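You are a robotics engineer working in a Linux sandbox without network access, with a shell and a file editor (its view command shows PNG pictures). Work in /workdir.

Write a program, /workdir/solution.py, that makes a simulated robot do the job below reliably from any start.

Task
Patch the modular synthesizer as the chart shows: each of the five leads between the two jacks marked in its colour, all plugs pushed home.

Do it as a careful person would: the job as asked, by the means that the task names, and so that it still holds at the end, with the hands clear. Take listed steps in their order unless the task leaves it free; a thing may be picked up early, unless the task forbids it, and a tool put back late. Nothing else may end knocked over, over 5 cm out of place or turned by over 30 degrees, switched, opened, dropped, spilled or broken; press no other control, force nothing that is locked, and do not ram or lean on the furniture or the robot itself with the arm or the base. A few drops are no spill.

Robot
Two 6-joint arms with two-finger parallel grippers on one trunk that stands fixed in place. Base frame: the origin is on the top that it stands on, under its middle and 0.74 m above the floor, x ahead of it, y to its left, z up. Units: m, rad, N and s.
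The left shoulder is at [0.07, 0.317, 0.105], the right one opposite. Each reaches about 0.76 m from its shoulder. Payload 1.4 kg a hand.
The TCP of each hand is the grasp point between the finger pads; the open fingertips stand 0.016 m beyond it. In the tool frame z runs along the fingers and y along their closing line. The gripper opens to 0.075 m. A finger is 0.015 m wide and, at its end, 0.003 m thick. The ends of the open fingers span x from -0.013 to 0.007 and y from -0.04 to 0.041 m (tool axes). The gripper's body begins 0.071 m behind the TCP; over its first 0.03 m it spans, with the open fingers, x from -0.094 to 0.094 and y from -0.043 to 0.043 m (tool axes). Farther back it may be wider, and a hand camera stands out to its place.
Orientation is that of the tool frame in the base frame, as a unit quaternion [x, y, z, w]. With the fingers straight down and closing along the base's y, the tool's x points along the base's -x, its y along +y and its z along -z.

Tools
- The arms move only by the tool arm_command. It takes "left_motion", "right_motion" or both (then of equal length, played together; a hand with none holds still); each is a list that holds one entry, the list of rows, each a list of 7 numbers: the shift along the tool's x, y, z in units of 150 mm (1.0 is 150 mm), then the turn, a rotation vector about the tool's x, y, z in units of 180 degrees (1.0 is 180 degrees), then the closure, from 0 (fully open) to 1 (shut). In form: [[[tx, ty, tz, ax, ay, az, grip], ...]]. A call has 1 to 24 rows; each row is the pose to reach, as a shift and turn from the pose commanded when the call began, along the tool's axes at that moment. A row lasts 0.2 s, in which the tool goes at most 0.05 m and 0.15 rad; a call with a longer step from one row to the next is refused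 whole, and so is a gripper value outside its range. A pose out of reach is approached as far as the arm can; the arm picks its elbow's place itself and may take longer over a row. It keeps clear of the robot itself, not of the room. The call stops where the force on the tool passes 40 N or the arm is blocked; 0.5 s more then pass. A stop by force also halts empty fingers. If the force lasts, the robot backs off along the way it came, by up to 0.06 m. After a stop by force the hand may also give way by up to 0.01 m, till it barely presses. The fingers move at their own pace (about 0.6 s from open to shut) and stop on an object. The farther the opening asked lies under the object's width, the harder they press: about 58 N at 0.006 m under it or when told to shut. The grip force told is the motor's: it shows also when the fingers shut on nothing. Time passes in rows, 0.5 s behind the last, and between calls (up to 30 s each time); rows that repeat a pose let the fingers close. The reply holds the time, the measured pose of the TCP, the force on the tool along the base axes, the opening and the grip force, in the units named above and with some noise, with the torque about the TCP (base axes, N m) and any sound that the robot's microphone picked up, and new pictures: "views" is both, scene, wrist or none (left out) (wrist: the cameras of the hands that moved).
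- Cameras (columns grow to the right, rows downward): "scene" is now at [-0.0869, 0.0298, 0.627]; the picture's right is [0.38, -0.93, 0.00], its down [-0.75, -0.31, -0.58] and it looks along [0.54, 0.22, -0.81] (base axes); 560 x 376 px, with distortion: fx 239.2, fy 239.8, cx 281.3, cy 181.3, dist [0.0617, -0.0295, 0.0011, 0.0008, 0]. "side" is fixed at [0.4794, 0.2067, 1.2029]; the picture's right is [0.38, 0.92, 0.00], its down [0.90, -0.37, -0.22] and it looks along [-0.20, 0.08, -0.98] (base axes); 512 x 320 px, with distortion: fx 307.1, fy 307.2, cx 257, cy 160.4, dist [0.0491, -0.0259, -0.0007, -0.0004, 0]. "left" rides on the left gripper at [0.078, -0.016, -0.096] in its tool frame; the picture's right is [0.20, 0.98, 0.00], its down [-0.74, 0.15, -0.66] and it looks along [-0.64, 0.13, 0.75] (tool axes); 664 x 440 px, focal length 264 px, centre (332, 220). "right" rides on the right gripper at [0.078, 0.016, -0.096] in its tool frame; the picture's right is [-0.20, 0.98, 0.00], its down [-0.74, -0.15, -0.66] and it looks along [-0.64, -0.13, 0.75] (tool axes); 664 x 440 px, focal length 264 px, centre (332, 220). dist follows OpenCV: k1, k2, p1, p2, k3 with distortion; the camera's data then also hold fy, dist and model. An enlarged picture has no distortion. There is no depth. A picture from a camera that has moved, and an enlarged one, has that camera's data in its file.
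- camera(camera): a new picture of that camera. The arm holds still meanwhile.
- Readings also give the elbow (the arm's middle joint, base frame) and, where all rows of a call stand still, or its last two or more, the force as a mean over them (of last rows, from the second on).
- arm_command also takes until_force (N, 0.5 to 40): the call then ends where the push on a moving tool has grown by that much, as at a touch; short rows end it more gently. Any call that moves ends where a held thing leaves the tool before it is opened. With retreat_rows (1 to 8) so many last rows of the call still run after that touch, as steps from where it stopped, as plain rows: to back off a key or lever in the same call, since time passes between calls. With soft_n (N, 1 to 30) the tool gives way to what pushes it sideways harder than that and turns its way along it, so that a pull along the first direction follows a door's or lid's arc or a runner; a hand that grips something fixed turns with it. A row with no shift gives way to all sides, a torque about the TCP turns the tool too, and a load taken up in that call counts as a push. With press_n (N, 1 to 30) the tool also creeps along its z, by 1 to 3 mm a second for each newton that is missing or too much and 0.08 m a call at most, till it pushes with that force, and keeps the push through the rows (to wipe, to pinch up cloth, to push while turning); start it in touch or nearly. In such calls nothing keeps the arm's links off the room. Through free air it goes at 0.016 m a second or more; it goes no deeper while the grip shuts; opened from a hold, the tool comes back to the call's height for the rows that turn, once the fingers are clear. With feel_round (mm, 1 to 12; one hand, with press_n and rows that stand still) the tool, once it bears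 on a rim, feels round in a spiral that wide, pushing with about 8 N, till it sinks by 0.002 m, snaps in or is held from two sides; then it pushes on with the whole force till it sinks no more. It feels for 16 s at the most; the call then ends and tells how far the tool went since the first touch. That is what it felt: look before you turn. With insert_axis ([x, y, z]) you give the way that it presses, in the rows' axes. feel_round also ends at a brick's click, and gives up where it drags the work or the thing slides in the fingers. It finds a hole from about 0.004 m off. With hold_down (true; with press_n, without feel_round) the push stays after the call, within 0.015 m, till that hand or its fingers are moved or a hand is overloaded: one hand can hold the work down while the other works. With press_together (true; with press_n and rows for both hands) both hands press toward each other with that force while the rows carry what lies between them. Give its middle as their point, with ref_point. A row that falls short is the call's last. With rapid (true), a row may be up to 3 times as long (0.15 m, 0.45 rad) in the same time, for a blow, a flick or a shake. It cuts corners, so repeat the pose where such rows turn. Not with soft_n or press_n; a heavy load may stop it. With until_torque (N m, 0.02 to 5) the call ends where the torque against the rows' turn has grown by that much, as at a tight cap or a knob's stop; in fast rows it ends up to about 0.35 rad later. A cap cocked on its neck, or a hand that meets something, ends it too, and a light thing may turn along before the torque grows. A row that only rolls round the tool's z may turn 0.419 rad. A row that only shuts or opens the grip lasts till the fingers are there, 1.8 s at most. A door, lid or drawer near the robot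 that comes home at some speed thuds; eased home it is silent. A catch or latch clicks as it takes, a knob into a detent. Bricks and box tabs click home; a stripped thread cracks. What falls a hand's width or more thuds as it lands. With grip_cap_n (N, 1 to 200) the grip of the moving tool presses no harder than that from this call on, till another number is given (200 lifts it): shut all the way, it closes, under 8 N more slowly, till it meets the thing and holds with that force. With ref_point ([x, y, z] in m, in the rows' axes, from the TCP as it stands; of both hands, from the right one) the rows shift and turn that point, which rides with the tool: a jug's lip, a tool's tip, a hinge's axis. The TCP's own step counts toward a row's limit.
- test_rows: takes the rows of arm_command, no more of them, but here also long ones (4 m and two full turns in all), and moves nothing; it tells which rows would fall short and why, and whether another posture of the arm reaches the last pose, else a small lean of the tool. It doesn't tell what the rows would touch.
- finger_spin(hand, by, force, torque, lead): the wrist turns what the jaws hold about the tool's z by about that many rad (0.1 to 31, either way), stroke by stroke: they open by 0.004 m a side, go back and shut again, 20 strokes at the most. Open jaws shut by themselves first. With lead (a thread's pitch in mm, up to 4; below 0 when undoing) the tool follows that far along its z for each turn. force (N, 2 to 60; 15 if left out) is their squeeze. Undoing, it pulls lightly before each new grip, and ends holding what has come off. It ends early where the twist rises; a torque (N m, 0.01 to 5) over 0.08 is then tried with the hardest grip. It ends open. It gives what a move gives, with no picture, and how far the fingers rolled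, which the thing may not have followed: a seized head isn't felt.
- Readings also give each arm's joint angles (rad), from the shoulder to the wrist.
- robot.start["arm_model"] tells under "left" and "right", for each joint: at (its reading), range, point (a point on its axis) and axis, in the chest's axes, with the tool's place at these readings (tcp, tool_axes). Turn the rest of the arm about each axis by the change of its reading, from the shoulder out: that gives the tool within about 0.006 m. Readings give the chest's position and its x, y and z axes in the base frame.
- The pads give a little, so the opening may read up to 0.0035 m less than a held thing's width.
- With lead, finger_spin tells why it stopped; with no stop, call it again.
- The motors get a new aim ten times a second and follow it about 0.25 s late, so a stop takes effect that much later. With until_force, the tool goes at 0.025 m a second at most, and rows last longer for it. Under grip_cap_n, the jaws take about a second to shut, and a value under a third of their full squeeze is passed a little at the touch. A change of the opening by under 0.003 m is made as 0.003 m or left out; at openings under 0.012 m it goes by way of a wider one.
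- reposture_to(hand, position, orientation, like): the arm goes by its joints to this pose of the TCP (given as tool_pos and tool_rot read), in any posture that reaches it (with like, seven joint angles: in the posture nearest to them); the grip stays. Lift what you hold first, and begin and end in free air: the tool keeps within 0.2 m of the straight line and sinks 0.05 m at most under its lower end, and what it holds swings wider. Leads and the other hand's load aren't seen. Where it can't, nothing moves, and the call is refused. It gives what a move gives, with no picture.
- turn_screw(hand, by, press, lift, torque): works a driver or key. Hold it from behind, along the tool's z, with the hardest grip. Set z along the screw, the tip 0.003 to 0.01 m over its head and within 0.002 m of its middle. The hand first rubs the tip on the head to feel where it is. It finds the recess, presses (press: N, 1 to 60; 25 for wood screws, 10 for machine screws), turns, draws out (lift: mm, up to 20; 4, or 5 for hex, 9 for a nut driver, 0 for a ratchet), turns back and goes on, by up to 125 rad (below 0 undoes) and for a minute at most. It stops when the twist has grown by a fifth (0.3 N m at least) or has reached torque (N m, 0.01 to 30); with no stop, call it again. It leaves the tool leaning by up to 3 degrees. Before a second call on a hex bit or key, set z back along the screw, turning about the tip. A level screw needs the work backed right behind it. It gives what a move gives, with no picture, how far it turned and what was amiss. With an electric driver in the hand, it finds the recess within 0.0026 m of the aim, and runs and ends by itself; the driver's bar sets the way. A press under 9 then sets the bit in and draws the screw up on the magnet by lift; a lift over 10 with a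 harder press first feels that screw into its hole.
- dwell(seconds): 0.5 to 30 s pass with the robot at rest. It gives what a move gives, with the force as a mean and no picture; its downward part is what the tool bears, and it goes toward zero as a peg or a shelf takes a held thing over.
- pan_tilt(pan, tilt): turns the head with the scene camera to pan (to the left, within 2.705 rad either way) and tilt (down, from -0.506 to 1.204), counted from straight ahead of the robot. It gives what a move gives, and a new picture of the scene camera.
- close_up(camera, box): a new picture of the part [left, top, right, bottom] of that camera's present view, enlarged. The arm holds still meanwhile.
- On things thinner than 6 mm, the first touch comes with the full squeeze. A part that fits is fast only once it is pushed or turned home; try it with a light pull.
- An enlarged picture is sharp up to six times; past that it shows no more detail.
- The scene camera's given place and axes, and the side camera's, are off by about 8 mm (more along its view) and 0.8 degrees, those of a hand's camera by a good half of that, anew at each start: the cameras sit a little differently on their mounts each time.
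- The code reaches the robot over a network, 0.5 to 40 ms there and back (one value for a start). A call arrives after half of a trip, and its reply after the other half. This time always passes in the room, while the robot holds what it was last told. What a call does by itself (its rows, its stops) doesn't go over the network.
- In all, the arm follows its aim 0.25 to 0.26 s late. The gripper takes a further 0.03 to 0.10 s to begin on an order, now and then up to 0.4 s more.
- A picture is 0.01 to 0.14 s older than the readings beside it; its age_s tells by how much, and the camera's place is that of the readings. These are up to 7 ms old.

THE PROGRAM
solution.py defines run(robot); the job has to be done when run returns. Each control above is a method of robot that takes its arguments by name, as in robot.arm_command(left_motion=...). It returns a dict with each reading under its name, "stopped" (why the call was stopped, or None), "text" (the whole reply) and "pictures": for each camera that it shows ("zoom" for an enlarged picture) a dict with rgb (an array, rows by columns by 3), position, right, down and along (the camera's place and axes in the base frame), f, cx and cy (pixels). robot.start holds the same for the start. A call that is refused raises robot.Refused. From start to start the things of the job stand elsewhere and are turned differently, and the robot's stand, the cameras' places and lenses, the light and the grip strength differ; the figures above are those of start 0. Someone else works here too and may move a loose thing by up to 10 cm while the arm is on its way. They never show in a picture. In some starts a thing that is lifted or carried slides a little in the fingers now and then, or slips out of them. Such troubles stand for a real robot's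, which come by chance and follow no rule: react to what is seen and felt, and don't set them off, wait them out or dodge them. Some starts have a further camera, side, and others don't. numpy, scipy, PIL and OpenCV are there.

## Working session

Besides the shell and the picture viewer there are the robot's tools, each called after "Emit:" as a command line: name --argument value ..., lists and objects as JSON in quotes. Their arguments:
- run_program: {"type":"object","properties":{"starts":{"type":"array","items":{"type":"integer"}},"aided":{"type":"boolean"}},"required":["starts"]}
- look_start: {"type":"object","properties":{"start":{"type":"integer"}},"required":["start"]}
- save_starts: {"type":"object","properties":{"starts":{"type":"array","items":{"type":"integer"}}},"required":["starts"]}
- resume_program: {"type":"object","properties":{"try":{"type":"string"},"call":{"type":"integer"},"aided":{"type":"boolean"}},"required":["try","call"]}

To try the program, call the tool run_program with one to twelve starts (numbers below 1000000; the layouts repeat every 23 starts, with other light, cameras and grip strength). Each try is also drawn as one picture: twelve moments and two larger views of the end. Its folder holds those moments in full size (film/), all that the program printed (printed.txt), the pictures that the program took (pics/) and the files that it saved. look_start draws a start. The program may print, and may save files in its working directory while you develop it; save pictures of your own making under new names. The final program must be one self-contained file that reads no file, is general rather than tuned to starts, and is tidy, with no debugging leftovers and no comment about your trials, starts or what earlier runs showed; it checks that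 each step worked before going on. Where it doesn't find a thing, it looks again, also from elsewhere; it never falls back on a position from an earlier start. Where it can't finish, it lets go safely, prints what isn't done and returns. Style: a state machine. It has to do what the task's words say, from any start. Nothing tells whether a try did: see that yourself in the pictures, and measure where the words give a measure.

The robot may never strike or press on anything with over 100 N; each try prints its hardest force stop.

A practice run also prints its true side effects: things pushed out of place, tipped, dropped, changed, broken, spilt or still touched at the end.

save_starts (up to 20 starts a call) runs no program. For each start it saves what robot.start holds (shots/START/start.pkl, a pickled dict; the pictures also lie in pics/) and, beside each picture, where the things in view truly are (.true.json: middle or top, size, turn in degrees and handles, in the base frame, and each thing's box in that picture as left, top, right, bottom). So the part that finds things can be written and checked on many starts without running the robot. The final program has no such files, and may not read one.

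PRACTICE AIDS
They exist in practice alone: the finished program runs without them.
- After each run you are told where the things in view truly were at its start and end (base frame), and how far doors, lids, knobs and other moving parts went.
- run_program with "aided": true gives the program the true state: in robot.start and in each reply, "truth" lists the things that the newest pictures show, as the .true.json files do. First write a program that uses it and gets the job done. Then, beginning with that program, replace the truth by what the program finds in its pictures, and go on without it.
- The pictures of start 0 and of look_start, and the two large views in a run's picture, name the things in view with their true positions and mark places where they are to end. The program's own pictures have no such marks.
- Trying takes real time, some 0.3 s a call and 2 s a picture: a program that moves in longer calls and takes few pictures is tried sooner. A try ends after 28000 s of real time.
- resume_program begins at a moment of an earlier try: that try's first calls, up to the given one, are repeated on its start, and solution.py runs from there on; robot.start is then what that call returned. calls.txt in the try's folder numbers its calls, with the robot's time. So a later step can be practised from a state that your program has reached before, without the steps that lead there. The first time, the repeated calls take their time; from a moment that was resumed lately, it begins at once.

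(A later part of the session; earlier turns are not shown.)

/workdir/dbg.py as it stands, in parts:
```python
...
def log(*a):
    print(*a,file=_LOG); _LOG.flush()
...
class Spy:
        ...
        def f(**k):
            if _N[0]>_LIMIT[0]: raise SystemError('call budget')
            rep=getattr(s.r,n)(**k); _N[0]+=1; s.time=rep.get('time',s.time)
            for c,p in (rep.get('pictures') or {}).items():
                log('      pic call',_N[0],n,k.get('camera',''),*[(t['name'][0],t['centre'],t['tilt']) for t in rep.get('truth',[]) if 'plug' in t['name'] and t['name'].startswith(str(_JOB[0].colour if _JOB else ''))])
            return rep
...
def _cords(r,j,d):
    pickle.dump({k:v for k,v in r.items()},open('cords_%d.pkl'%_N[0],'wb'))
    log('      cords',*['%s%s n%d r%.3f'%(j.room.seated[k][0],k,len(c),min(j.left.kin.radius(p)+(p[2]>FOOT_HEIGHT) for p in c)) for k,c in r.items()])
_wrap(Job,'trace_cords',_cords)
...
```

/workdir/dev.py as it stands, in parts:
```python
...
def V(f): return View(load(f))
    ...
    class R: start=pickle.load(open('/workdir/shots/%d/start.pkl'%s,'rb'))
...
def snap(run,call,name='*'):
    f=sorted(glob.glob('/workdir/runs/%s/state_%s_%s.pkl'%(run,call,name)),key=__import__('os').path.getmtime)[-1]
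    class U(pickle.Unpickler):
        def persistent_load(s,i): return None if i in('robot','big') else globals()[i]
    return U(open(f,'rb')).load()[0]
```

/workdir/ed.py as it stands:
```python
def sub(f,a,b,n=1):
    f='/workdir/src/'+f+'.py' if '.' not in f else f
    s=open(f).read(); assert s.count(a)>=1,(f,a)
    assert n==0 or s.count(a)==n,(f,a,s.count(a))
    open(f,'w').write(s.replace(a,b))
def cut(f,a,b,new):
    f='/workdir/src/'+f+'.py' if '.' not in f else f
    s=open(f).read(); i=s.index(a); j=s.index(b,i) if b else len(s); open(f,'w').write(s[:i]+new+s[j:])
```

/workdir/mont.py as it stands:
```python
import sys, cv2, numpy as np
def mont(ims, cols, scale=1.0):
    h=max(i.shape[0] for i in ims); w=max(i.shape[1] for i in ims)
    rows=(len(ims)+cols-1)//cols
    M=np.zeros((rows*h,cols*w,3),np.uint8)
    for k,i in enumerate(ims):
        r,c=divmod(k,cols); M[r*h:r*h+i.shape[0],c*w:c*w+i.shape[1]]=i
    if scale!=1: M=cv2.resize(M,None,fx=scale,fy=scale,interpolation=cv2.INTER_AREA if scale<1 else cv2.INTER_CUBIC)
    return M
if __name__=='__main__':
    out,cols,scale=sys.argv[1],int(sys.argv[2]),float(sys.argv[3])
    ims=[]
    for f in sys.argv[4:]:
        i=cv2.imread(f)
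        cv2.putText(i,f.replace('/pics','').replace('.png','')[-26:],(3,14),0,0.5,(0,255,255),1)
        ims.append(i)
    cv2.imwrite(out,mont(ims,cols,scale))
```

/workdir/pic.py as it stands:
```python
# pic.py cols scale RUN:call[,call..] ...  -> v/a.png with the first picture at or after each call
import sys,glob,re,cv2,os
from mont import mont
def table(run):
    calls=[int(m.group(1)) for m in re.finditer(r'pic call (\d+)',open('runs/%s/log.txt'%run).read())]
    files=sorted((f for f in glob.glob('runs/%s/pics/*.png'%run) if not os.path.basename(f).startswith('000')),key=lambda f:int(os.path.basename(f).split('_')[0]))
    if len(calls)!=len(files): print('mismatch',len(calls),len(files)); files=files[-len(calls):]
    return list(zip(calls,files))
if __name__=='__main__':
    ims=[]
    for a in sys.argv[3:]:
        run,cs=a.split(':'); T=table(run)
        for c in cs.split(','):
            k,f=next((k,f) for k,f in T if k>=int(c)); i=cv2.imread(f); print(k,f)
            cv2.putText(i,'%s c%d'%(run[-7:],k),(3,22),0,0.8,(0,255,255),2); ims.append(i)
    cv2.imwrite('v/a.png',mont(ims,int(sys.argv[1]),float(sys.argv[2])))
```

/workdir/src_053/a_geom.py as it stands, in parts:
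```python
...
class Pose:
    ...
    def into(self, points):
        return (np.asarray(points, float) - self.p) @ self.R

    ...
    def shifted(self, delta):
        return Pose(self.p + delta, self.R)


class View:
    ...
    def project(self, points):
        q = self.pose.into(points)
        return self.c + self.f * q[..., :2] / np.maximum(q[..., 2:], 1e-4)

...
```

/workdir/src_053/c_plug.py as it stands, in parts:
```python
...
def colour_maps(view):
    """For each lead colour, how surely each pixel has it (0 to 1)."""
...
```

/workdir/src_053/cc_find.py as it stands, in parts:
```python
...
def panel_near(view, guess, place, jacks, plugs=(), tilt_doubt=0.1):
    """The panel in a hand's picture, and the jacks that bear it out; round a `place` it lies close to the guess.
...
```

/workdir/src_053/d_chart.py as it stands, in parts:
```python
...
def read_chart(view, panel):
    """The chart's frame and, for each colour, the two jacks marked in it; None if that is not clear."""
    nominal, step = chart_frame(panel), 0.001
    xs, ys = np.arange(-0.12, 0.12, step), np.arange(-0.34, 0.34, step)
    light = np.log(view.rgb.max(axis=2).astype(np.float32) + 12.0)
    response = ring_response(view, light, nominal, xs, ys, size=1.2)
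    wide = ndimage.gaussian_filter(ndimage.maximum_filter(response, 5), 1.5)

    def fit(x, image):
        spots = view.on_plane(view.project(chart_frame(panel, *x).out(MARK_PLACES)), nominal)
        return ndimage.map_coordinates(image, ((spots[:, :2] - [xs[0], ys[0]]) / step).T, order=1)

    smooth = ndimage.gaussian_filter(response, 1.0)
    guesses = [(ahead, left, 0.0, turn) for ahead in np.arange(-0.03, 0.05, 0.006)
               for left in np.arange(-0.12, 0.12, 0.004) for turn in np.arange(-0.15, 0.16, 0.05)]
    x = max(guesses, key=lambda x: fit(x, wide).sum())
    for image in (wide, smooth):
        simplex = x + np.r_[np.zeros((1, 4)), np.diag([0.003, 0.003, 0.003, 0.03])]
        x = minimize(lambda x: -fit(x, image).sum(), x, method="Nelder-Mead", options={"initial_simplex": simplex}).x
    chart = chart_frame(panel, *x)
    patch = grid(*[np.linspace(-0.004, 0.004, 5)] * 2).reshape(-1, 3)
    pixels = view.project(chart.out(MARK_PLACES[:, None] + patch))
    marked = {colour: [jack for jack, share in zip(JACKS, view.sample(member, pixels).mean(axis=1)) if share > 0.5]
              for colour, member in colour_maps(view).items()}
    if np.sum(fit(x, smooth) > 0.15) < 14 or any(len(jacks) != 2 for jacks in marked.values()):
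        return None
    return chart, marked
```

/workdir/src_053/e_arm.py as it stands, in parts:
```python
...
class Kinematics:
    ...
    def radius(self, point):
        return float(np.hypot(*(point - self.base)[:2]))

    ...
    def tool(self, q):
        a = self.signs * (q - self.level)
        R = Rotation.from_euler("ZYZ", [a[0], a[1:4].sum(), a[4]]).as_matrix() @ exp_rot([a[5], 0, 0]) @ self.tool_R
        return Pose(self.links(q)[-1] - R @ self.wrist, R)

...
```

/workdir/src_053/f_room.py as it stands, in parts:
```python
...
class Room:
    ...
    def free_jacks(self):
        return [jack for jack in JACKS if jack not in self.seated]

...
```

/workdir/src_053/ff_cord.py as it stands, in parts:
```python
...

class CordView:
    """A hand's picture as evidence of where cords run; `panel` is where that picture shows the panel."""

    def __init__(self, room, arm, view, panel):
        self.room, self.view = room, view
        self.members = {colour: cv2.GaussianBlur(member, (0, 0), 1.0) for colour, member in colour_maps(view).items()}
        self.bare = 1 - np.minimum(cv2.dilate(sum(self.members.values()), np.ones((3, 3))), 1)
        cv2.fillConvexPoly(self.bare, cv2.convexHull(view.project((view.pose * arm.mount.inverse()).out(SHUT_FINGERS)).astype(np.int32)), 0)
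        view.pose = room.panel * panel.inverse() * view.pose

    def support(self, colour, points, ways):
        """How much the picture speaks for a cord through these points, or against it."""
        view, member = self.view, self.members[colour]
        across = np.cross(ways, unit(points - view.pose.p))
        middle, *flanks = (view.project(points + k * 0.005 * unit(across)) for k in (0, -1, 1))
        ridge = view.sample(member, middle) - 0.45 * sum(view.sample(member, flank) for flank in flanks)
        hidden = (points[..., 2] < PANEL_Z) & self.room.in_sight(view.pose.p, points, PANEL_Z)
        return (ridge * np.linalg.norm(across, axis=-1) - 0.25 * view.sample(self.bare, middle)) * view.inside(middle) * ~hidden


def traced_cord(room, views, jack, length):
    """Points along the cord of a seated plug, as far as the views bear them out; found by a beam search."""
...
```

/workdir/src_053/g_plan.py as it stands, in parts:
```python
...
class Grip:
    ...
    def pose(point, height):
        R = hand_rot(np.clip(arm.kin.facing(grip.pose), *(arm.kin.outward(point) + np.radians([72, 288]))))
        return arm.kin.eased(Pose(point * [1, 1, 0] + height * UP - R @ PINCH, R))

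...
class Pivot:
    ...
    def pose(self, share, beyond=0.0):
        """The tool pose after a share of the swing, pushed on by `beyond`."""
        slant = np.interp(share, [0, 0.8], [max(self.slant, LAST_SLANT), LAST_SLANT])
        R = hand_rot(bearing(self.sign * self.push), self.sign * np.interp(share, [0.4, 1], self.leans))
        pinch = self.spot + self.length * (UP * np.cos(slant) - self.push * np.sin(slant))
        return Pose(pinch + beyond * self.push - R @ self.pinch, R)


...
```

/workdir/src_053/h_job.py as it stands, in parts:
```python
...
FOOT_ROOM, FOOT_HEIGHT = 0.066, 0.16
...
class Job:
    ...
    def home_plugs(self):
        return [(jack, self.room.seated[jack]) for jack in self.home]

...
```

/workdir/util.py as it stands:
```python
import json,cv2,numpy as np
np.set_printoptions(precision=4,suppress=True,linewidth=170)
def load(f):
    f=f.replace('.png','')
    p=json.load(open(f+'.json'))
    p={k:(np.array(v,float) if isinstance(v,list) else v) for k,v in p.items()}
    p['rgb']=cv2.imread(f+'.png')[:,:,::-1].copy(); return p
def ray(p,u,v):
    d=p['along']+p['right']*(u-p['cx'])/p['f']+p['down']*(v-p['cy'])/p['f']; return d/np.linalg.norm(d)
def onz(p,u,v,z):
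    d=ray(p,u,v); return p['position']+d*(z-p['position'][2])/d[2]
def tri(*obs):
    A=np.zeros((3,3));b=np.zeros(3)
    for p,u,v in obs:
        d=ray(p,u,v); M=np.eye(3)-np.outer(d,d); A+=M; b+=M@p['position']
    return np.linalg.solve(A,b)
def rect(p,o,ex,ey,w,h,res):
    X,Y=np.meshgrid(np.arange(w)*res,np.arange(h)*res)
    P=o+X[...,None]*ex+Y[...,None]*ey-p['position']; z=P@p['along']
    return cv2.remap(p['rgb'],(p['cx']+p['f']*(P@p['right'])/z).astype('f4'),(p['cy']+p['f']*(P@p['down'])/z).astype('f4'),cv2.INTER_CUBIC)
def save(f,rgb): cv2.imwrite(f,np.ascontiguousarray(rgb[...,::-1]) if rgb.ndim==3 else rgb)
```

```bash
cd /workdir && grep -n "def colour_maps" -B30 -A32 src/c_plug.py; cat t67.py; cat dev.py
```

```text
1-
2-
3-# ------------------------------------------------------------------ colours and plugs
4-
5-# Log ratios red/green and blue/green.
6-CHROMA = {"red": [(1.35, -0.25), (0.85, -0.10)], "yellow": [(0.18, -1.0)], "green": [(-0.72, -0.85)],
7-          "blue": [(-0.52, 0.60)], "purple": [(0.68, 0.74)], "ground": [(0.23, -0.42), (0.04, -0.08), (0.58, -0.50)]}
8-
9-# Outlines as (distance behind the tip, radius).
10-SHAFT = [(0.0, 0.0017), (0.0025, 0.0032), (0.030, 0.0032)]
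11-BARREL = [(0.030, 0.006), (0.031, 0.007), (0.062, 0.007), (0.065, 0.0052)]
12-BOOT = [(0.065, 0.0042), (0.075, 0.0028)]
13-SHAFT_LENGTH, BARREL_MIDDLE, BARREL_RADIUS, PLUG_LENGTH = 0.030, 0.0475, 0.007, 0.075
14-
15-
16:def colour_maps(view):
17-    """For each lead colour, how surely each pixel has it (0 to 1)."""
18-    if not hasattr(view, "maps"):
19-        log = np.log(cv2.GaussianBlur(view.rgb.astype(np.float32), (0, 0), 0.7) + 7.0)
20-        a, b = log[..., 0] - log[..., 1], log[..., 2] - log[..., 1]
21-        weights = {name: sum(np.exp(-np.hypot(a - p, b - q) / 0.09) for p, q in shades) for name, shades in CHROMA.items()}
22-        total = sum(weights.values()) + 1e-30
23-        view.maps = {name: (weight / total).astype(np.float32) for name, weight in weights.items() if name != "ground"}
24-    return view.maps
25-
26-
27-class Plug:
28-    """A plug by the middle of its barrel and the direction in which its tip points."""
29-
30-    def __init__(self, colour, middle, axis, score=0.0):
31-        self.colour, self.middle, self.axis, self.score = colour, np.array(middle, float), unit(axis), score
32-
33-    def point(self, behind_tip):
34-        return self.middle + (BARREL_MIDDLE - behind_tip) * self.axis
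35-
36-    @property
37-    def tip(self):
38-        return self.point(0.0)
39-
40-    def moved(self, pose):
41-        return Plug(self.colour, pose.out(self.middle), pose.R @ self.axis, self.score)
42-
43-    def shifted(self, delta):
44-        return Plug(self.colour, self.middle + delta, self.axis, self.score)
45-
46-    def frame(self, eye):
47-        side = unit(np.cross(self.axis, eye - self.middle))
48-        return Pose(self.middle, np.column_stack([self.axis, side, np.cross(self.axis, side)]))
from dev import *
import re,os
run='051_start99'; d='runs/%s/'%run
files=sorted(glob.glob(d+'pics/*_left.png'),key=lambda f:int(os.path.basename(f).split('_')[0]))
nums=[int(os.path.basename(f).split('_')[0]) for f in files]; print(nums)
def view_of(f,job):
    v=V(f); arm=job.left
    return v
ims=[]
call,hover=int(sys.argv[1]),int(sys.argv[2])
job=snap(run,call,'haul'); room=job.room; arm=job.left
cord=pickle.load(open(d+'cords_%d.pkl'%call,'rb'))[(1,0)]
k=nums.index(hover)
nominal=None
for f in files[k-8:k+1]:
    v=V(f)
    # nominal mount -> calibrated mount
    R=start_of(7).start
    off=arm.mount.p-np.array([0.078,-0.016,-0.096]); tool=v.pose.R@arm.mount.R.T
    v.pose=v.pose.shifted(tool@off)
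    panel,seen=panel_near(v,room.panel,room.panel.p if f!=files[k] else v.pose.p,room.free_jacks(),job.home_plugs())
    print(f,len(seen),panel.p)
    if seen: v.pose=room.panel*panel.inverse()*v.pose
    im=v.rgb.copy()
    for u in v.project(cord): cv2.circle(im,(int(u[0]),int(u[1])),2,(0,255,255),-1)
    u=v.project(job.grip.point); cv2.circle(im,(int(u[0]),int(u[1])),7,(255,255,255),1)
    ims.append(im[...,::-1].copy())
cv2.imwrite('v/a.png',mont(ims,3,0.9))
import glob,json,time,pickle,sys
for _f in sorted(glob.glob('/workdir/src/*.py')): exec(compile(open(_f).read(),_f,'exec'))
from util import load,save
from mont import mont
def V(f): return View(load(f))
def true_panel(c,yaw):
    R=exp_rot(UP*np.radians(yaw+90)); return Pose(np.array([c[0],c[1],PANEL_Z])+R@[-0.028,0,0],R)
def draw(v,plugs,im=None):
    im=v.rgb.copy() if im is None else im
    for p in plugs:
        fr=p.frame(v.pose.p)
        for o in (BARREL,SHAFT,BOOT):
            h=silhouette(v,fr,o,10)[3]
            cv2.polylines(im,[np.round(h*8).astype(np.int32)],True,(0,255,255),1,cv2.LINE_AA,3)
        u=v.project(p.middle); cv2.putText(im,'%.2f'%p.score,(int(u[0])+12,int(u[1])),0,0.4,(255,255,255),1)
    return im
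def truth(s):
    T={}
    for f in sorted(glob.glob('/workdir/shots/%d/pics/*.true.json'%s)):
        d=json.load(open(f))
        for t in (d if isinstance(d,list) else d.get('things',d)): T[(t['name'],tuple(t['centre']))]=t
    return list(T.values())
def start_of(s):
    class R: start=pickle.load(open('/workdir/shots/%d/start.pkl'%s,'rb'))
    return R
def panel_of(s):
    t=[t for k in range(s%23,40,23) for t in truth(k) if 'synth' in t['name']]; return true_panel(t[0]['centre'],t[0]['yaw']) if t else None
def ps(p): return None if p is None else '%s %s tilt%d dir%d pitch%.1f s%.2f'%(p.colour,p.middle.round(4),np.degrees(np.arccos(-p.axis[2])),np.degrees(bearing(p.axis)),np.degrees(pitch_in_hand(p)),p.score)
def room_of(s,panel=None):
    R=start_of(s); room=Room([Arm(R,'left'),Arm(R,'right')]); room.panel=panel or panel_of(s); room.chart=chart_frame(room.panel); return room
np.set_printoptions(precision=4,suppress=True,linewidth=200)
def snap(run,call,name='*'):
    f=sorted(glob.glob('/workdir/runs/%s/state_%s_%s.pkl'%(run,call,name)),key=__import__('os').path.getmtime)[-1]
    class U(pickle.Unpickler):
        def persistent_load(s,i): return None if i in('robot','big') else globals()[i]
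    return U(open(f,'rb')).load()[0]
```

```bash
cd /workdir && cat src/e_arm.py; cat src/a_geom.py | sed -n 60,131p
```

```text
# ------------------------------------------------------------------ the arms

FULL_OPENING = 0.075
# The joints' stiffness in N m/rad, and by what share the links bend beyond what the joints read.
JOINT_STIFFNESS, UNREAD_FLEX = np.array([80.0, 80.0, 80.0, 10.0, 10.0, 10.0]), 0.3
# The spheres (x, y, z, radius) round the left hand that the robot keeps off its own arm.
GUARD_SPHERES = np.array([(0.0744, -0.0194, -0.1431, 0.0572), (-0.029, 0.0, -0.0484, 0.0859)])
# Changes that may bring a pose within reach, the least first: a tilt and a shift outwards, and a twist.
EASINGS = sorted(product(np.radians(np.arange(0, 61, 3)), np.arange(0, 0.07, 0.01), (0.0, -0.15, 0.15)),
                 key=lambda change: change[0] + 12 * change[1] + 4 * abs(change[2]))


class Hitch(Exception):
    """A step did not work out."""


class Snag(Hitch):
    """Something holds back the hand of the arm that is given."""


class Kinematics:
    """Closed-form kinematics of one arm, from the model that the robot gives."""

    def __init__(self, start, side):
        model, used = start["arm_model"][side], [0, 1, 3, 4, 5, 6]
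        chest = Pose(start["chest position"], np.transpose(start["chest axes"]))
        self.level = np.array([0, 0, np.pi / 2, 0, np.pi / 2, 0])
        self.range = np.array(model["range"])[used]
        chain, points, axes = chest, [], []
        for k, angle in zip(used, self.level):
            point, axis = np.array(model["point"][k]), unit(model["axis"][k])
            points.append(chain.out(point))
            axes.append(chain.R @ axis)
            R = exp_rot(axis * (angle - model["at"][k]))
            chain = chain * Pose(point - R @ point, R)
        tool = chain * Pose(model["tcp"], Rotation.from_matrix(np.transpose(model["tool_axes"])).as_matrix())
        wrist = np.array([points[4][0], points[4][1], points[5][2]])
        self.base, self.wrist, self.tool_R = points[0] * [1, 1, 0], tool.into(wrist), tool.R
        self.shoulder = (points[1] - self.base)[[0, 2]]
        self.upper, self.fore = (points[2] - points[1])[[0, 2]], (points[3] - points[2])[[0, 2]]
        self.link = wrist[0] - points[3][0]
        self.signs = np.sign([axes[0][2], 1, 1, 1, axes[4][2], axes[5][0]])
        self.guard = GUARD_SPHERES * [1, 1 if side == "left" else -1, 1, 1]

    def outward(self, point):
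        return bearing(np.asarray(point) - self.base)

    def facing(self, pose):
        """The bearing of the hand's camera side, counted without a jump over the wrist's whole range."""
        outward = self.outward(pose.out(self.wrist))
        return outward + (bearing(pose.R[:, 0]) - outward) % (2 * np.pi)

    def radius(self, point):
        return float(np.hypot(*(point - self.base)[:2]))

    def joints(self, pose):
        """The joint angles for a tool pose, limits not applied; the arm is stretched towards one that is too far."""
        wrist = pose.out(self.wrist) - self.base
        turn = bearing(wrist)
        c, s = np.cos(turn), np.sin(turn)
        R = np.array([[c, s, 0], [-s, c, 0], [0, 0, 1]]) @ pose.R @ self.tool_R.T
        pitch, yaw = np.arctan2(-R[2, 0], R[0, 0]), np.arcsin(np.clip(R[1, 0], -1, 1))
        roll = np.arctan2(-R[1, 2], R[1, 1])
        reach = np.array([np.hypot(*wrist[:2]), wrist[2]]) - self.shoulder \
            - self.link * np.array([np.cos(pitch), -np.sin(pitch)])
        a, b = np.hypot(*self.upper), np.hypot(*self.fore)
        d = np.clip(np.hypot(*reach), abs(a - b) + 0.001, a + b - 0.001)
        reach = d * unit(reach)
        upper = np.arctan2(reach[0], reach[1]) - np.arccos((a * a + d * d - b * b) / (2 * a * d))
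        rest = reach - a * np.array([np.sin(upper), np.cos(upper)])
        fore = np.arctan2(rest[0], rest[1]) - np.arctan2(*self.fore)
        upper -= np.arctan2(*self.upper)
        return self.level + self.signs * [turn, upper, fore - upper, pitch - fore, yaw, roll]

    def links(self, q):
        """The places of shoulder, elbow, the forearm's end and the wrist at these joint angles."""
        turn, *bends = (self.signs * (q - self.level))[:4]
        points = [self.shoulder]
        for (x, z), angle in zip((self.upper, self.fore, (self.link, 0.0)), np.cumsum(bends)):
            c, s = np.cos(angle), np.sin(angle)
            points.append(points[-1] + [c * x + s * z, c * z - s * x])
        return self.base + np.array(points) @ [heading(turn), UP]

    def tool(self, q):
        a = self.signs * (q - self.level)
        R = Rotation.from_euler("ZYZ", [a[0], a[1:4].sum(), a[4]]).as_matrix() @ exp_rot([a[5], 0, 0]) @ self.tool_R
        return Pose(self.links(q)[-1] - R @ self.wrist, R)

    def sweep(self, corners):
        """Poses a few centimetres apart that lead through the corners, by even turns of the joints."""
        joints, path = [self.joints(pose) for pose in corners], []
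        for a, b in zip(joints, joints[1:]):
            n = int(np.abs((b - a) * [3, 3, 3, 2, 2, 1]).max() / 0.2) + 1
            path += [self.tool(a + (b - a) * k / n) for k in range(1, n + 1)]
        return path[:-1] + corners[-1:]

    def slack(self, pose):
        """How far a pose is within reach: rad to a joint's limit, or tenths of a metre to the arm's own body."""
        q = self.joints(pose)
        slack = min((q - self.range[:, 0]).min(), (self.range[:, 1] - q).min())
        if slack < -0.2:
            return float(slack)
        centres, (shoulder, elbow, _, wrist) = pose.out(self.guard[:, :3]), self.links(q)
        if np.linalg.norm(wrist - pose.out(self.wrist)) > 1e-4:
            return -1.0
        gaps = np.minimum(rod_distance(centres, self.base, self.base + 0.075 * UP) - 0.05,
                          rod_distance(centres, shoulder, elbow) - 0.0202) - self.guard[:, 3]
        return float(min(slack, 10 * gaps.min()))

    def eased(self, pose, slack=0.05):
        """The pose, changed as little as it takes to reach it; None if nothing helps."""
        out = heading(self.outward(pose.out(self.wrist)))
        for tilt, shift, twist in EASINGS:
            eased = Pose(pose.p + shift * out, exp_rot(np.cross(out, UP) * tilt) @ pose.R @ exp_rot(UP * twist))
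            if self.slack(eased) > slack:
                return eased
        return None

    def loaded(self, pose, point, force):
        """The command under which the soft joints keep the tool at `pose` while its `point` pushes with `force`."""
        q = self.joints(pose)
        torque = np.array([(self.tool(q + dq).out(point) - pose.out(point)) @ force for dq in 1e-5 * np.eye(6)]) / 1e-5
        return self.tool(q + (1 + UNREAD_FLEX) * torque / JOINT_STIFFNESS)


class Arm:
    """One arm with its hand camera.

    `aim` is the commanded tool pose and `pose` the measured one; `snapped` is set when a plug is heard to snap home.
    `mount` is the camera's pose in the tool frame.
    """

    def __init__(self, robot, side):
        self.robot, self.side = robot, side
        self.kin = Kinematics(robot.start, side)
        self.absorb(robot.start)
        self.aim, self.jaws, self.snapped = self.pose, FULL_OPENING, False
        pictures = robot.start["pictures"]
        self.lens = View((pictures if side in pictures else robot.camera(camera=side)["pictures"])[side])
        self.mount, self.calibrated = self.pose.inverse() * self.lens.pose, False
        self.calibrate(self.lens)

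    def calibrate(self, view):
        """Unless it is done, correct the camera's place, and a view's with it, by where that view shows the open fingers."""
        view.pose = self.mount
        offset = None if self.calibrated else fingers_offset(view, self.opening)
        if offset is not None:
            self.mount, self.calibrated = self.mount.shifted(-offset), True
        view.pose = self.pose * self.mount

    def absorb(self, reply):
        side = self.side
        self.reply = reply
        self.pose = Pose(reply[side + "_tool_pos"], Rotation.from_quat(reply[side + "_tool_rot"]).as_matrix())
        self.opening, self.force = reply[side + "_opening"], float(np.linalg.norm(reply[side + "_contact_force"]))

    def motion(self, poses):
        closure = float(np.clip(1 - self.jaws / FULL_OPENING, 0, 1))
        steps = [self.aim.inverse() * pose for pose in poses]
        return {self.side + "_motion": [[[*map(float, s.p / 0.15), *map(float, log_rot(s.R) / np.pi), closure]
                                         for s in steps]]}

    def reaches(self, poses):
        return "fall short" not in self.robot.test_rows(**self.motion(poses))["text"]

    def follow(self, poses, step=0.025, turn=0.1, hold=0, **options):
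        """Go through the poses on straight lines, in rows of at most `step` and `turn`."""
        rows, last = [], self.aim
        for pose in poses:
            shift, twist = pose.p - last.p, log_rot(last.R.T @ pose.R)
            n = max(1, int(np.ceil(max(np.linalg.norm(shift) / step, np.linalg.norm(twist) / turn))))
            rows += [Pose(last.p + shift * k / n, last.R @ exp_rot(twist * k / n)) for k in range(1, n + 1)]
            last = pose
        rows += [last] * hold
        for k in range(0, len(rows), 24):
            self.absorb(self.robot.arm_command(**self.motion(rows[k:k + 24]), **options))
            self.aim, text = rows[k:k + 24][-1], self.reply["text"]
            self.snapped |= "snap" in text
            if "commanded pose is now the measured" in text:
                reason = self.reply["stopped"]
                self.settle()
                raise Hitch(reason)
            if "out of reach" in text:
                self.settle()
                break

    def settle(self):
        """Command the pose that the arm has, after a call that left its command somewhere else."""
        reply, side, self.aim = self.reply, self.side, self.pose
        with suppress(self.robot.Refused):
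            self.absorb(self.robot.reposture_to(hand=side, position=reply[side + "_tool_pos"],
                                                orientation=reply[side + "_tool_rot"], like=reply[side + "_joint angles"]))

    def go(self, pose, **options):
        self.follow([pose], **options)

    def shift(self, delta, **options):
        self.go(self.aim.shifted(delta), **options)

    def corrected(self, target):
        """The command, moved by what the measured pose lacks of the target."""
        lag = self.aim.p - self.pose.p
        return Pose(target.p + unit(lag) * min(np.linalg.norm(lag), 0.012), target.R @ self.pose.R.T @ self.aim.R)

    def lag(self, direction, point=np.zeros(3)):
        """How far a point of the tool trails its command."""
        return float((self.aim.out(point) - self.pose.out(point)) @ direction)

    def bear(self, rest, point, way, ahead, force):
        """Exert a force along `way` at a point of the tool that is `ahead` of the command `rest`; tells how far it is then."""
        self.go(self.kin.loaded(rest.shifted(way * ahead), point, force * way), step=0.004, turn=0.04)
        return (self.pose.out(point) - rest.out(point)) @ way - UNREAD_FLEX * self.lag(way, point)

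    def set_jaws(self, opening, **options):
        self.jaws = opening
        self.go(self.aim, **options)

    def look(self, centre=None, zoom=1.0):
        """A picture of the hand camera, enlarged about a point if one is given."""
        self.lens.pose = self.pose * self.mount
        if centre is None:
            view = View(self.robot.camera(camera=self.side)["pictures"][self.side])
        else:
            view = enlarge(self.robot, self.side, self.lens, centre, zoom)
        view.pose = self.lens.pose
        return view


def enlarge(robot, camera, lens, centre, zoom):
    half = lens.size / (2.0 * zoom)
    middle = np.clip(lens.project(centre), half, lens.size - half)
    box = [float(v) for v in np.r_[middle - half, middle + half]]
    return View(robot.close_up(camera=camera, box=box)["pictures"]["zoom"])


class Head:
    """The scene camera on its pan and tilt mount."""

    def __init__(self, robot):
        self.robot = robot
        self.lens = View(robot.start["pictures"]["scene"])

    def look(self, centre, radius):
        """An undistorted picture of what lies within `radius` of a point; turns the head if it has to."""
        sight = np.asarray(centre) - self.lens.pose.p
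        half = self.lens.f * radius / np.linalg.norm(sight)
        if not self.lens.inside(self.lens.project(centre), min(1.3 * half, 0.4 * self.lens.size[1])):
            tilt = min(np.arctan2(-sight[2], np.hypot(*sight[:2])), 1.2)
            self.lens = View(self.robot.pan_tilt(pan=bearing(sight), tilt=float(tilt))["pictures"]["scene"])
        return enlarge(self.robot, "scene", self.lens, centre, max(self.lens.size[1] / (2 * half), 1.05))
    """The smallest rotation that takes the direction a to b."""
    return exp_rot(unit(np.cross(a, b)) * np.arccos(np.clip(a @ b, -1, 1)))


def box_distance(points, low, high):
    gap = np.maximum(low - points, points - high)
    return np.linalg.norm(np.maximum(gap, 0), axis=-1) + np.minimum(gap.max(axis=-1), 0)


def rod_distance(points, a, b):
    share = np.clip((points - a) @ (b - a) / max((b - a) @ (b - a), 1e-12), 0, 1)
    return np.linalg.norm(points - a - share[..., None] * (b - a), axis=-1)


class Pose:
    """A rigid frame: origin p and axes in the columns of R."""

    def __init__(self, p, R):
        self.p, self.R = np.array(p, float), np.array(R, float)

    def out(self, local):
        return np.asarray(local, float) @ self.R.T + self.p

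    def into(self, points):
        return (np.asarray(points, float) - self.p) @ self.R

    def __mul__(self, other):
        return Pose(self.out(other.p), self.R @ other.R)

    def inverse(self):
        return Pose(-self.p @ self.R, self.R.T)

    def shifted(self, delta):
        return Pose(self.p + delta, self.R)


class View:
    """An undistorted picture with its pinhole camera."""

    def __init__(self, picture):
        self.rgb = np.ascontiguousarray(picture["rgb"])
        axes = np.column_stack([picture["right"], picture["down"], picture["along"]])
        self.pose = Pose(picture["position"], Rotation.from_matrix(axes).as_matrix())
        self.f = float(picture["f"])
        self.c = np.array([picture["cx"], picture["cy"]], float) - 0.5
        self.size = np.array(self.rgb.shape[1::-1])

    def project(self, points):
        q = self.pose.into(points)
        return self.c + self.f * q[..., :2] / np.maximum(q[..., 2:], 1e-4)

    def rays(self, pixels):
        xy = (np.asarray(pixels, float) - self.c) / self.f
        return np.concatenate([xy, np.ones_like(xy[..., :1])], -1) @ self.pose.R.T

    def on_plane(self, pixels, frame, height=0.0):
        """Where the pixels' rays come to a height over the frame's xy plane, in that frame."""
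        o, d = frame.into(self.pose.p), self.rays(pixels) @ frame.R
        return o + d * (height - o[2]) / d[..., 2:]

    def inside(self, pixels, margin=0):
        return np.all((pixels >= margin) & (pixels <= self.size - 1 - margin), axis=-1)

    def sample(self, image, pixels):
        """The image's values at an array (rows, columns, 2) of pixels."""
        return cv2.remap(image, np.clip(pixels, -1e4, 1e4).astype(np.float32), None, cv2.INTER_LINEAR,
                         borderMode=cv2.BORDER_REPLICATE)


def grid(xs, ys):
    x, y = np.meshgrid(xs, ys, indexing="ij")
    return np.stack([x, y, np.zeros_like(x)], -1)
```

```bash
cd /workdir && cat > tv.py <<'E'
# tidy views offline
from dev import *
import re,os
from pic import table
def tidy_views(run,which=0,state='tidy'):
    L=open('runs/%s/log.txt'%run).read().split('\n== ')
    b=[b for b in L if b.startswith(state)][which]; call=int(b.split()[3])
    job=snap(run,call,state); arm=job.left; room=job.room
    calls=[int(c) for c in re.findall(r'pic call (\d+) camera left',b)]
    T=dict((c,f) for c,f in table(run) if f.endswith('left.png'))
    out=[]
    for n,c in enumerate(calls):
        v=V(T[c]); off=arm.mount.p-np.array([0.078,-0.016,-0.096]); tool=v.pose.R@arm.mount.R.T
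        v.pose=v.pose.shifted(tool@off)
        side=np.sign(room.panel.into(v.pose.p)[1]-room.panel.into(arm.kin.base)[1])
        panel,seen=panel_near(v,room.panel,room.panel.out([0,0.06*side,0]),room.free_jacks(),job.home_plugs())
        if seen: out.append((v,panel))
    return job,out
if __name__=='__main__':
    import pickle
    for run in sys.argv[1:]:
        n=len([b for b in open('runs/%s/log.txt'%run).read().split('\n== ') if b.startswith('tidy')])
        if n:
            job,out=tidy_views(run,0); print(run,len(out))
            pickle.dump([(v.rgb,v.pose.p,v.pose.R,v.f,v.c,p.p,p.R) for v,p in out],open('runs/%s/tv.pkl'%run,'wb'))
E
cat > t71.py <<'E'
from tv import *
ims=[]
for run in sys.argv[2:]:
    job,out=tidy_views(run,0)
    for k in map(int,sys.argv[1].split(',')):
        v=out[k][0]; m=colour_maps(v)['yellow']
        ims+=[v.rgb[...,::-1].copy(),cv2.cvtColor((m*255).astype(np.uint8),cv2.COLOR_GRAY2BGR)]
cv2.imwrite('v/a.png',mont(ims,4,0.7))
E
python3 t71.py 1,5 054_start126 054_start133 054_start135 054_start137
```

```text
(no output)
```

View /workdir/v/a.png

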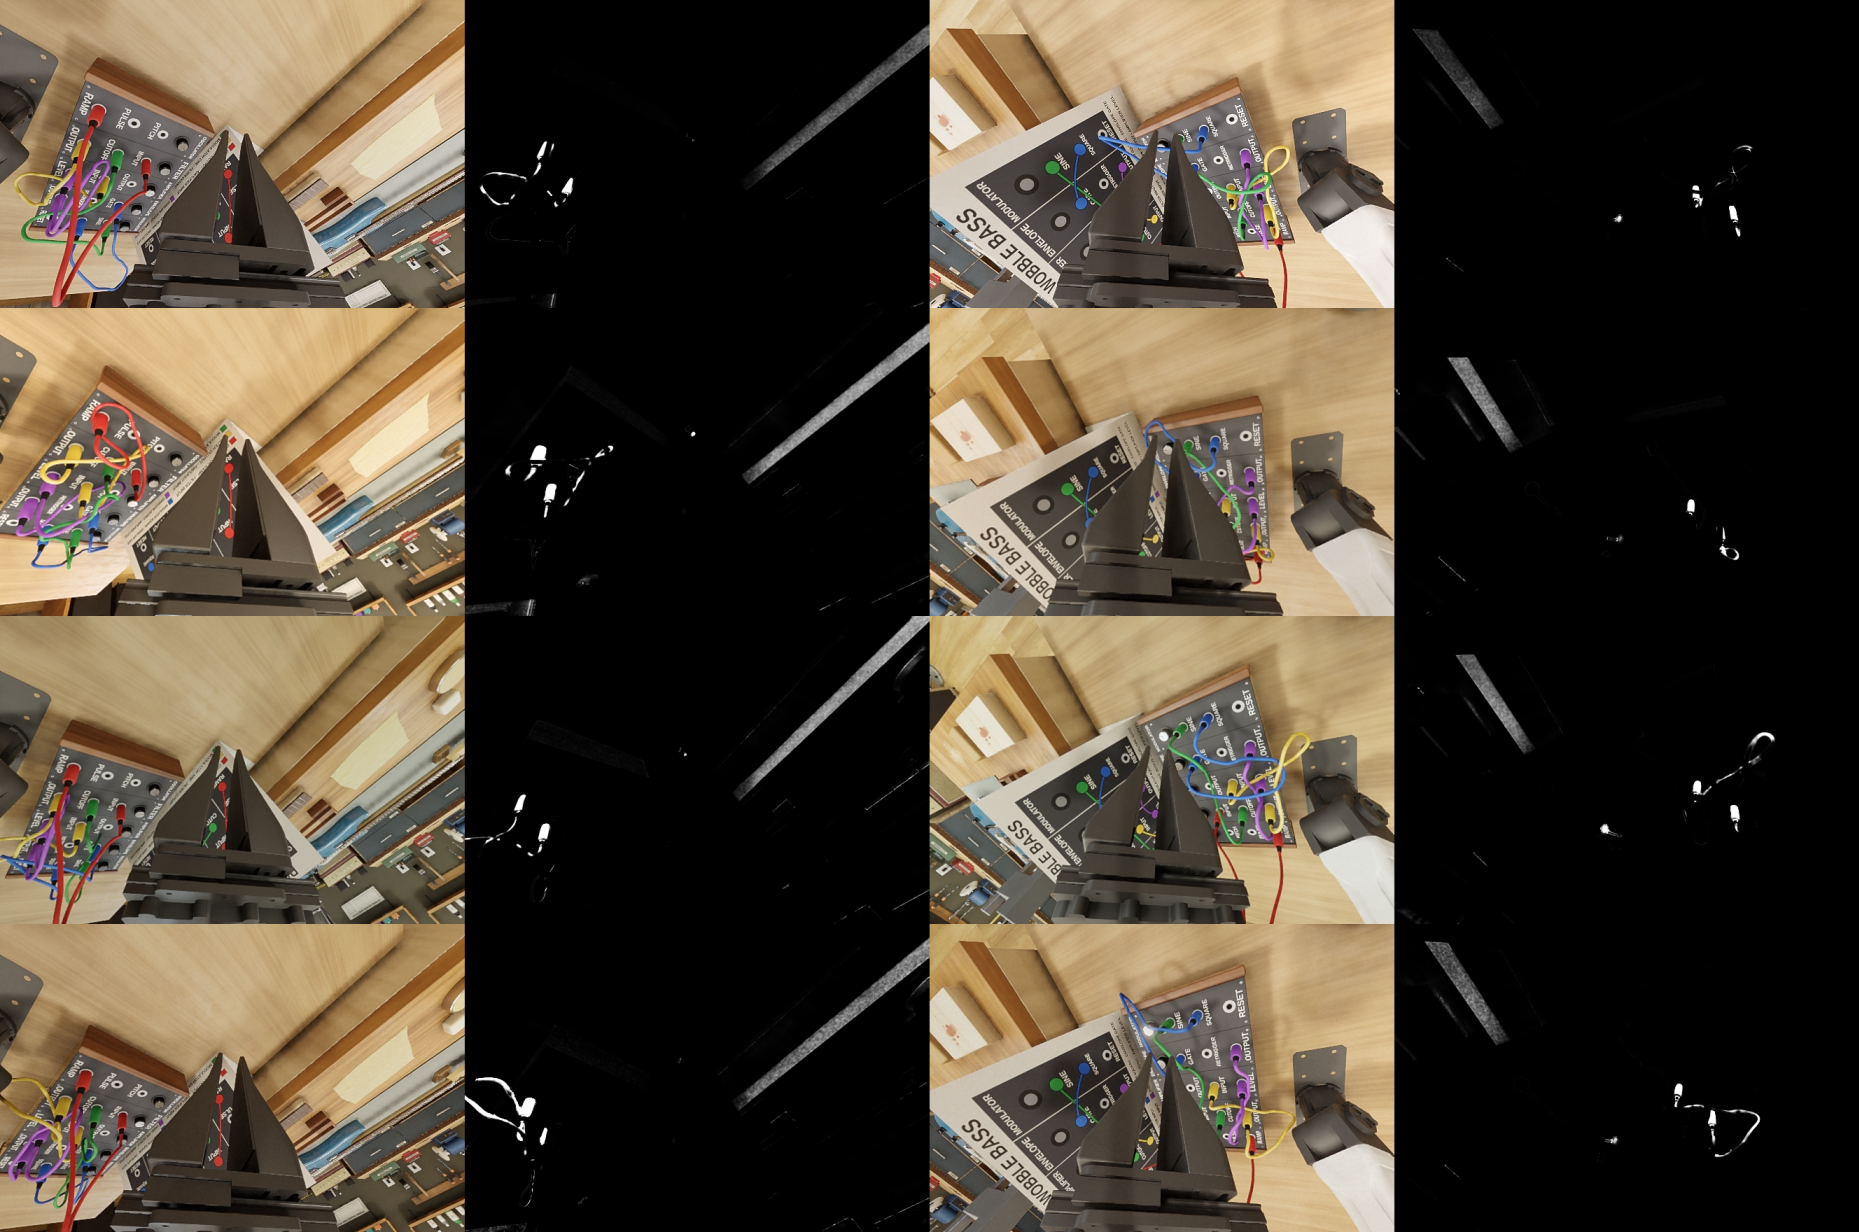

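```bash
cd /workdir && cat > t72.py <<'E'
from tv import *
ims=[]
for run,k,box in (('054_start126',5,(400,180,560,340)),('054_start135',5,(400,150,560,310)),('054_start133',1,(20,140,180,300))):
    job,out=tidy_views(run,0); v=out[k][0]
    x0,y0,x1,y1=box
    log=np.log(cv2.GaussianBlur(v.rgb.astype(np.float32),(0,0),0.7)+7.0)
    a,b=log[...,0]-log[...,1],log[...,2]-log[...,1]
    def show(m,lo,hi): return cv2.resize(cv2.applyColorMap((np.clip((m-lo)/(hi-lo),0,1)*255).astype(np.uint8),cv2.COLORMAP_JET)[y0:y1,x0:x1],None,fx=2.5,fy=2.5,interpolation=cv2.INTER_NEAREST)
    ims+=[cv2.resize(v.rgb[y0:y1,x0:x1,::-1],None,fx=2.5,fy=2.5,interpolation=cv2.INTER_NEAREST),show(a,-0.1,0.4),show(b,-1,0),show(-b-2.5*np.abs(a),-0.2,0.6)]
cv2.imwrite('v/a.png',mont(ims,4,1))
E
python3 t72.py
```

```text
(no output)
```

View /workdir/v/a.png

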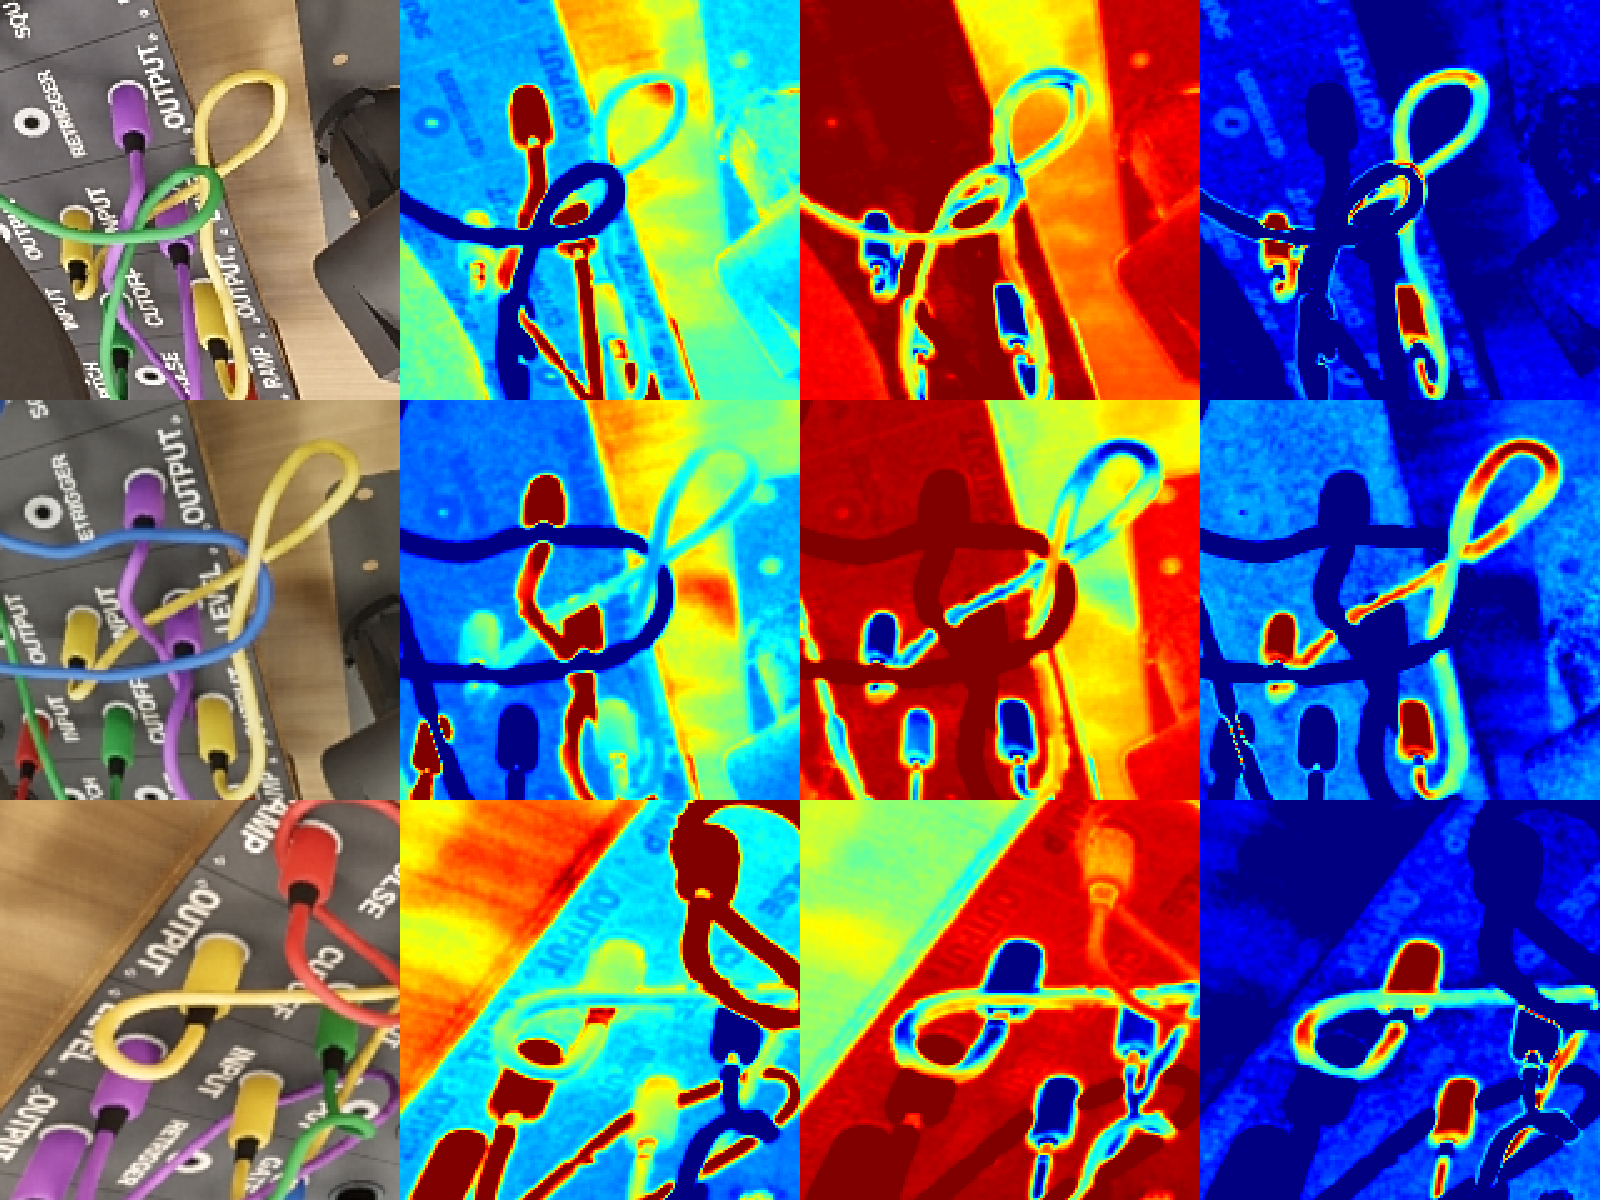

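```bash
cd /workdir && cat > e1.py <<'E'
exec(open('ed.py').read())
sub('c_plug','''def colour_maps(view):
    """For each lead colour, how surely each pixel has it (0 to 1)."""
    if not hasattr(view, "maps"):
        log = np.log(cv2.GaussianBlur(view.rgb.astype(np.float32), (0, 0), 0.7) + 7.0)
        a, b = log[..., 0] - log[..., 1], log[..., 2] - log[..., 1]
''','''def chroma(view):
    log = np.log(cv2.GaussianBlur(view.rgb.astype(np.float32), (0, 0), 0.7) + 7.0)
    return log[..., 0] - log[..., 1], log[..., 2] - log[..., 1]


def colour_maps(view):
    """For each lead colour, how surely each pixel has it (0 to 1)."""
    if not hasattr(view, "maps"):
        a, b = chroma(view)
''')
sub('ff_cord','''class CordView:''','''def cord_maps(view):
    """The colour maps for cords. In strong light the yellow one is as pale as wood, but less reddish."""
    a, b = chroma(view)
    yellowness = -b - 2.5 * np.abs(a)
    return {**colour_maps(view), "yellow": np.clip((yellowness - np.median(yellowness) - 0.15) / 0.12, 0, 1)}


class CordView:''')
sub('ff_cord','in colour_maps(view).items()}\n        self.bare','in cord_maps(view).items()}\n        self.bare')
E
python3 e1.py
cat > t73.py <<'E'
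from tv import *
ims=[]
for run in sys.argv[1:]:
    run=run.split('/')[-1]
    if not any(b.startswith('tidy') for b in open('runs/%s/log.txt'%run).read().split('\n== ')): continue
    job,out=tidy_views(run,0); room=job.room; arm=job.left
    views=[CordView(room,arm,v,p) for v,p in out]
    cords={j:traced_cord(room,views,j,0.2) for j,c in job.home_plugs() if c=='yellow'}
    print(run,len(views),*['%s n%d r%.3f'%(k,len(c),min(arm.kin.radius(p)+(p[2]>FOOT_HEIGHT) for p in c)) for k,c in cords.items()],'ends apart %.3f'%min(np.linalg.norm(a-b) for a in cords[(1,2)][-8:] for b in cords[(2,1)][-8:]))
    v=views[-3].view; im=v.rgb.copy()
    for c,col in zip(cords.values(),((0,255,255),(255,0,255))):
        for u in v.project(c): cv2.circle(im,(int(u[0]),int(u[1])),2,col,-1)
    im=im[100:400,330:664,::-1].copy(); cv2.putText(im,run[-7:],(3,22),0,0.7,(0,255,255),2); ims.append(im)
cv2.imwrite('v/a.png',mont(ims,6,0.95))
E
python3 t73.py runs/048_* runs/054_*
```

```text
048_start100 8 (1, 2) n5 r0.140 (2, 1) n5 r0.165 ends apart 0.070
048_start102 8 (1, 2) n34 r0.055 (2, 1) n34 r0.050 ends apart 0.004
048_start105 8 (1, 2) n34 r0.108 (2, 1) n34 r0.170 ends apart 0.001
048_start106 8 (1, 2) n34 r0.082 (2, 1) n34 r0.124 ends apart 0.001
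048_start109 8 (1, 2) n34 r0.062 (2, 1) n31 r0.061 ends apart 0.000
048_start111 8 (1, 2) n34 r0.090 (2, 1) n34 r0.156 ends apart 0.002
048_start94 8 (1, 2) n34 r0.082 (2, 1) n34 r0.085 ends apart 0.002
048_start95 8 (1, 2) n34 r0.101 (2, 1) n34 r0.100 ends apart 0.072
048_start96 8 (1, 2) n34 r0.063 (2, 1) n34 r0.065 ends apart 0.001
048_start97 8 (1, 2) n34 r0.103 (2, 1) n34 r0.147 ends apart 0.000
048_start98 8 (1, 2) n34 r0.083 (2, 1) n31 r0.122 ends apart 0.057
054_start115 8 (1, 2) n23 r0.069 (2, 1) n27 r0.062 ends apart 0.048
054_start116 8 (1, 2) n27 r0.059 (2, 1) n28 r0.043 ends apart 0.028
054_start122 8 (1, 2) n34 r0.085 (2, 1) n34 r0.084 ends apart 0.072
054_start124 8 (1, 2) n27 r0.069 (2, 1) n30 r0.055 ends apart 0.021
054_start126 8 (1, 2) n34 r0.089 (2, 1) n34 r0.082 ends apart 0.001
054_start127 8 (1, 2) n34 r0.095 (2, 1) n34 r0.165 ends apart 0.002
054_start130 8 (1, 2) n34 r0.084 (2, 1) n34 r0.083 ends apart 0.001
054_start131 8 (1, 2) n34 r0.100 (2, 1) n34 r0.156 ends apart 0.003
054_start133 8 (1, 2) n25 r0.098 (2, 1) n27 r0.153 ends apart 0.033
054_start135 8 (1, 2) n34 r0.095 (2, 1) n34 r0.130 ends apart 0.000
054_start136 8 (1, 2) n34 r0.091 (2, 1) n34 r0.139 ends apart 0.002
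054_start137 8 (1, 2) n25 r0.068 (2, 1) n29 r0.066 ends apart 0.032
```

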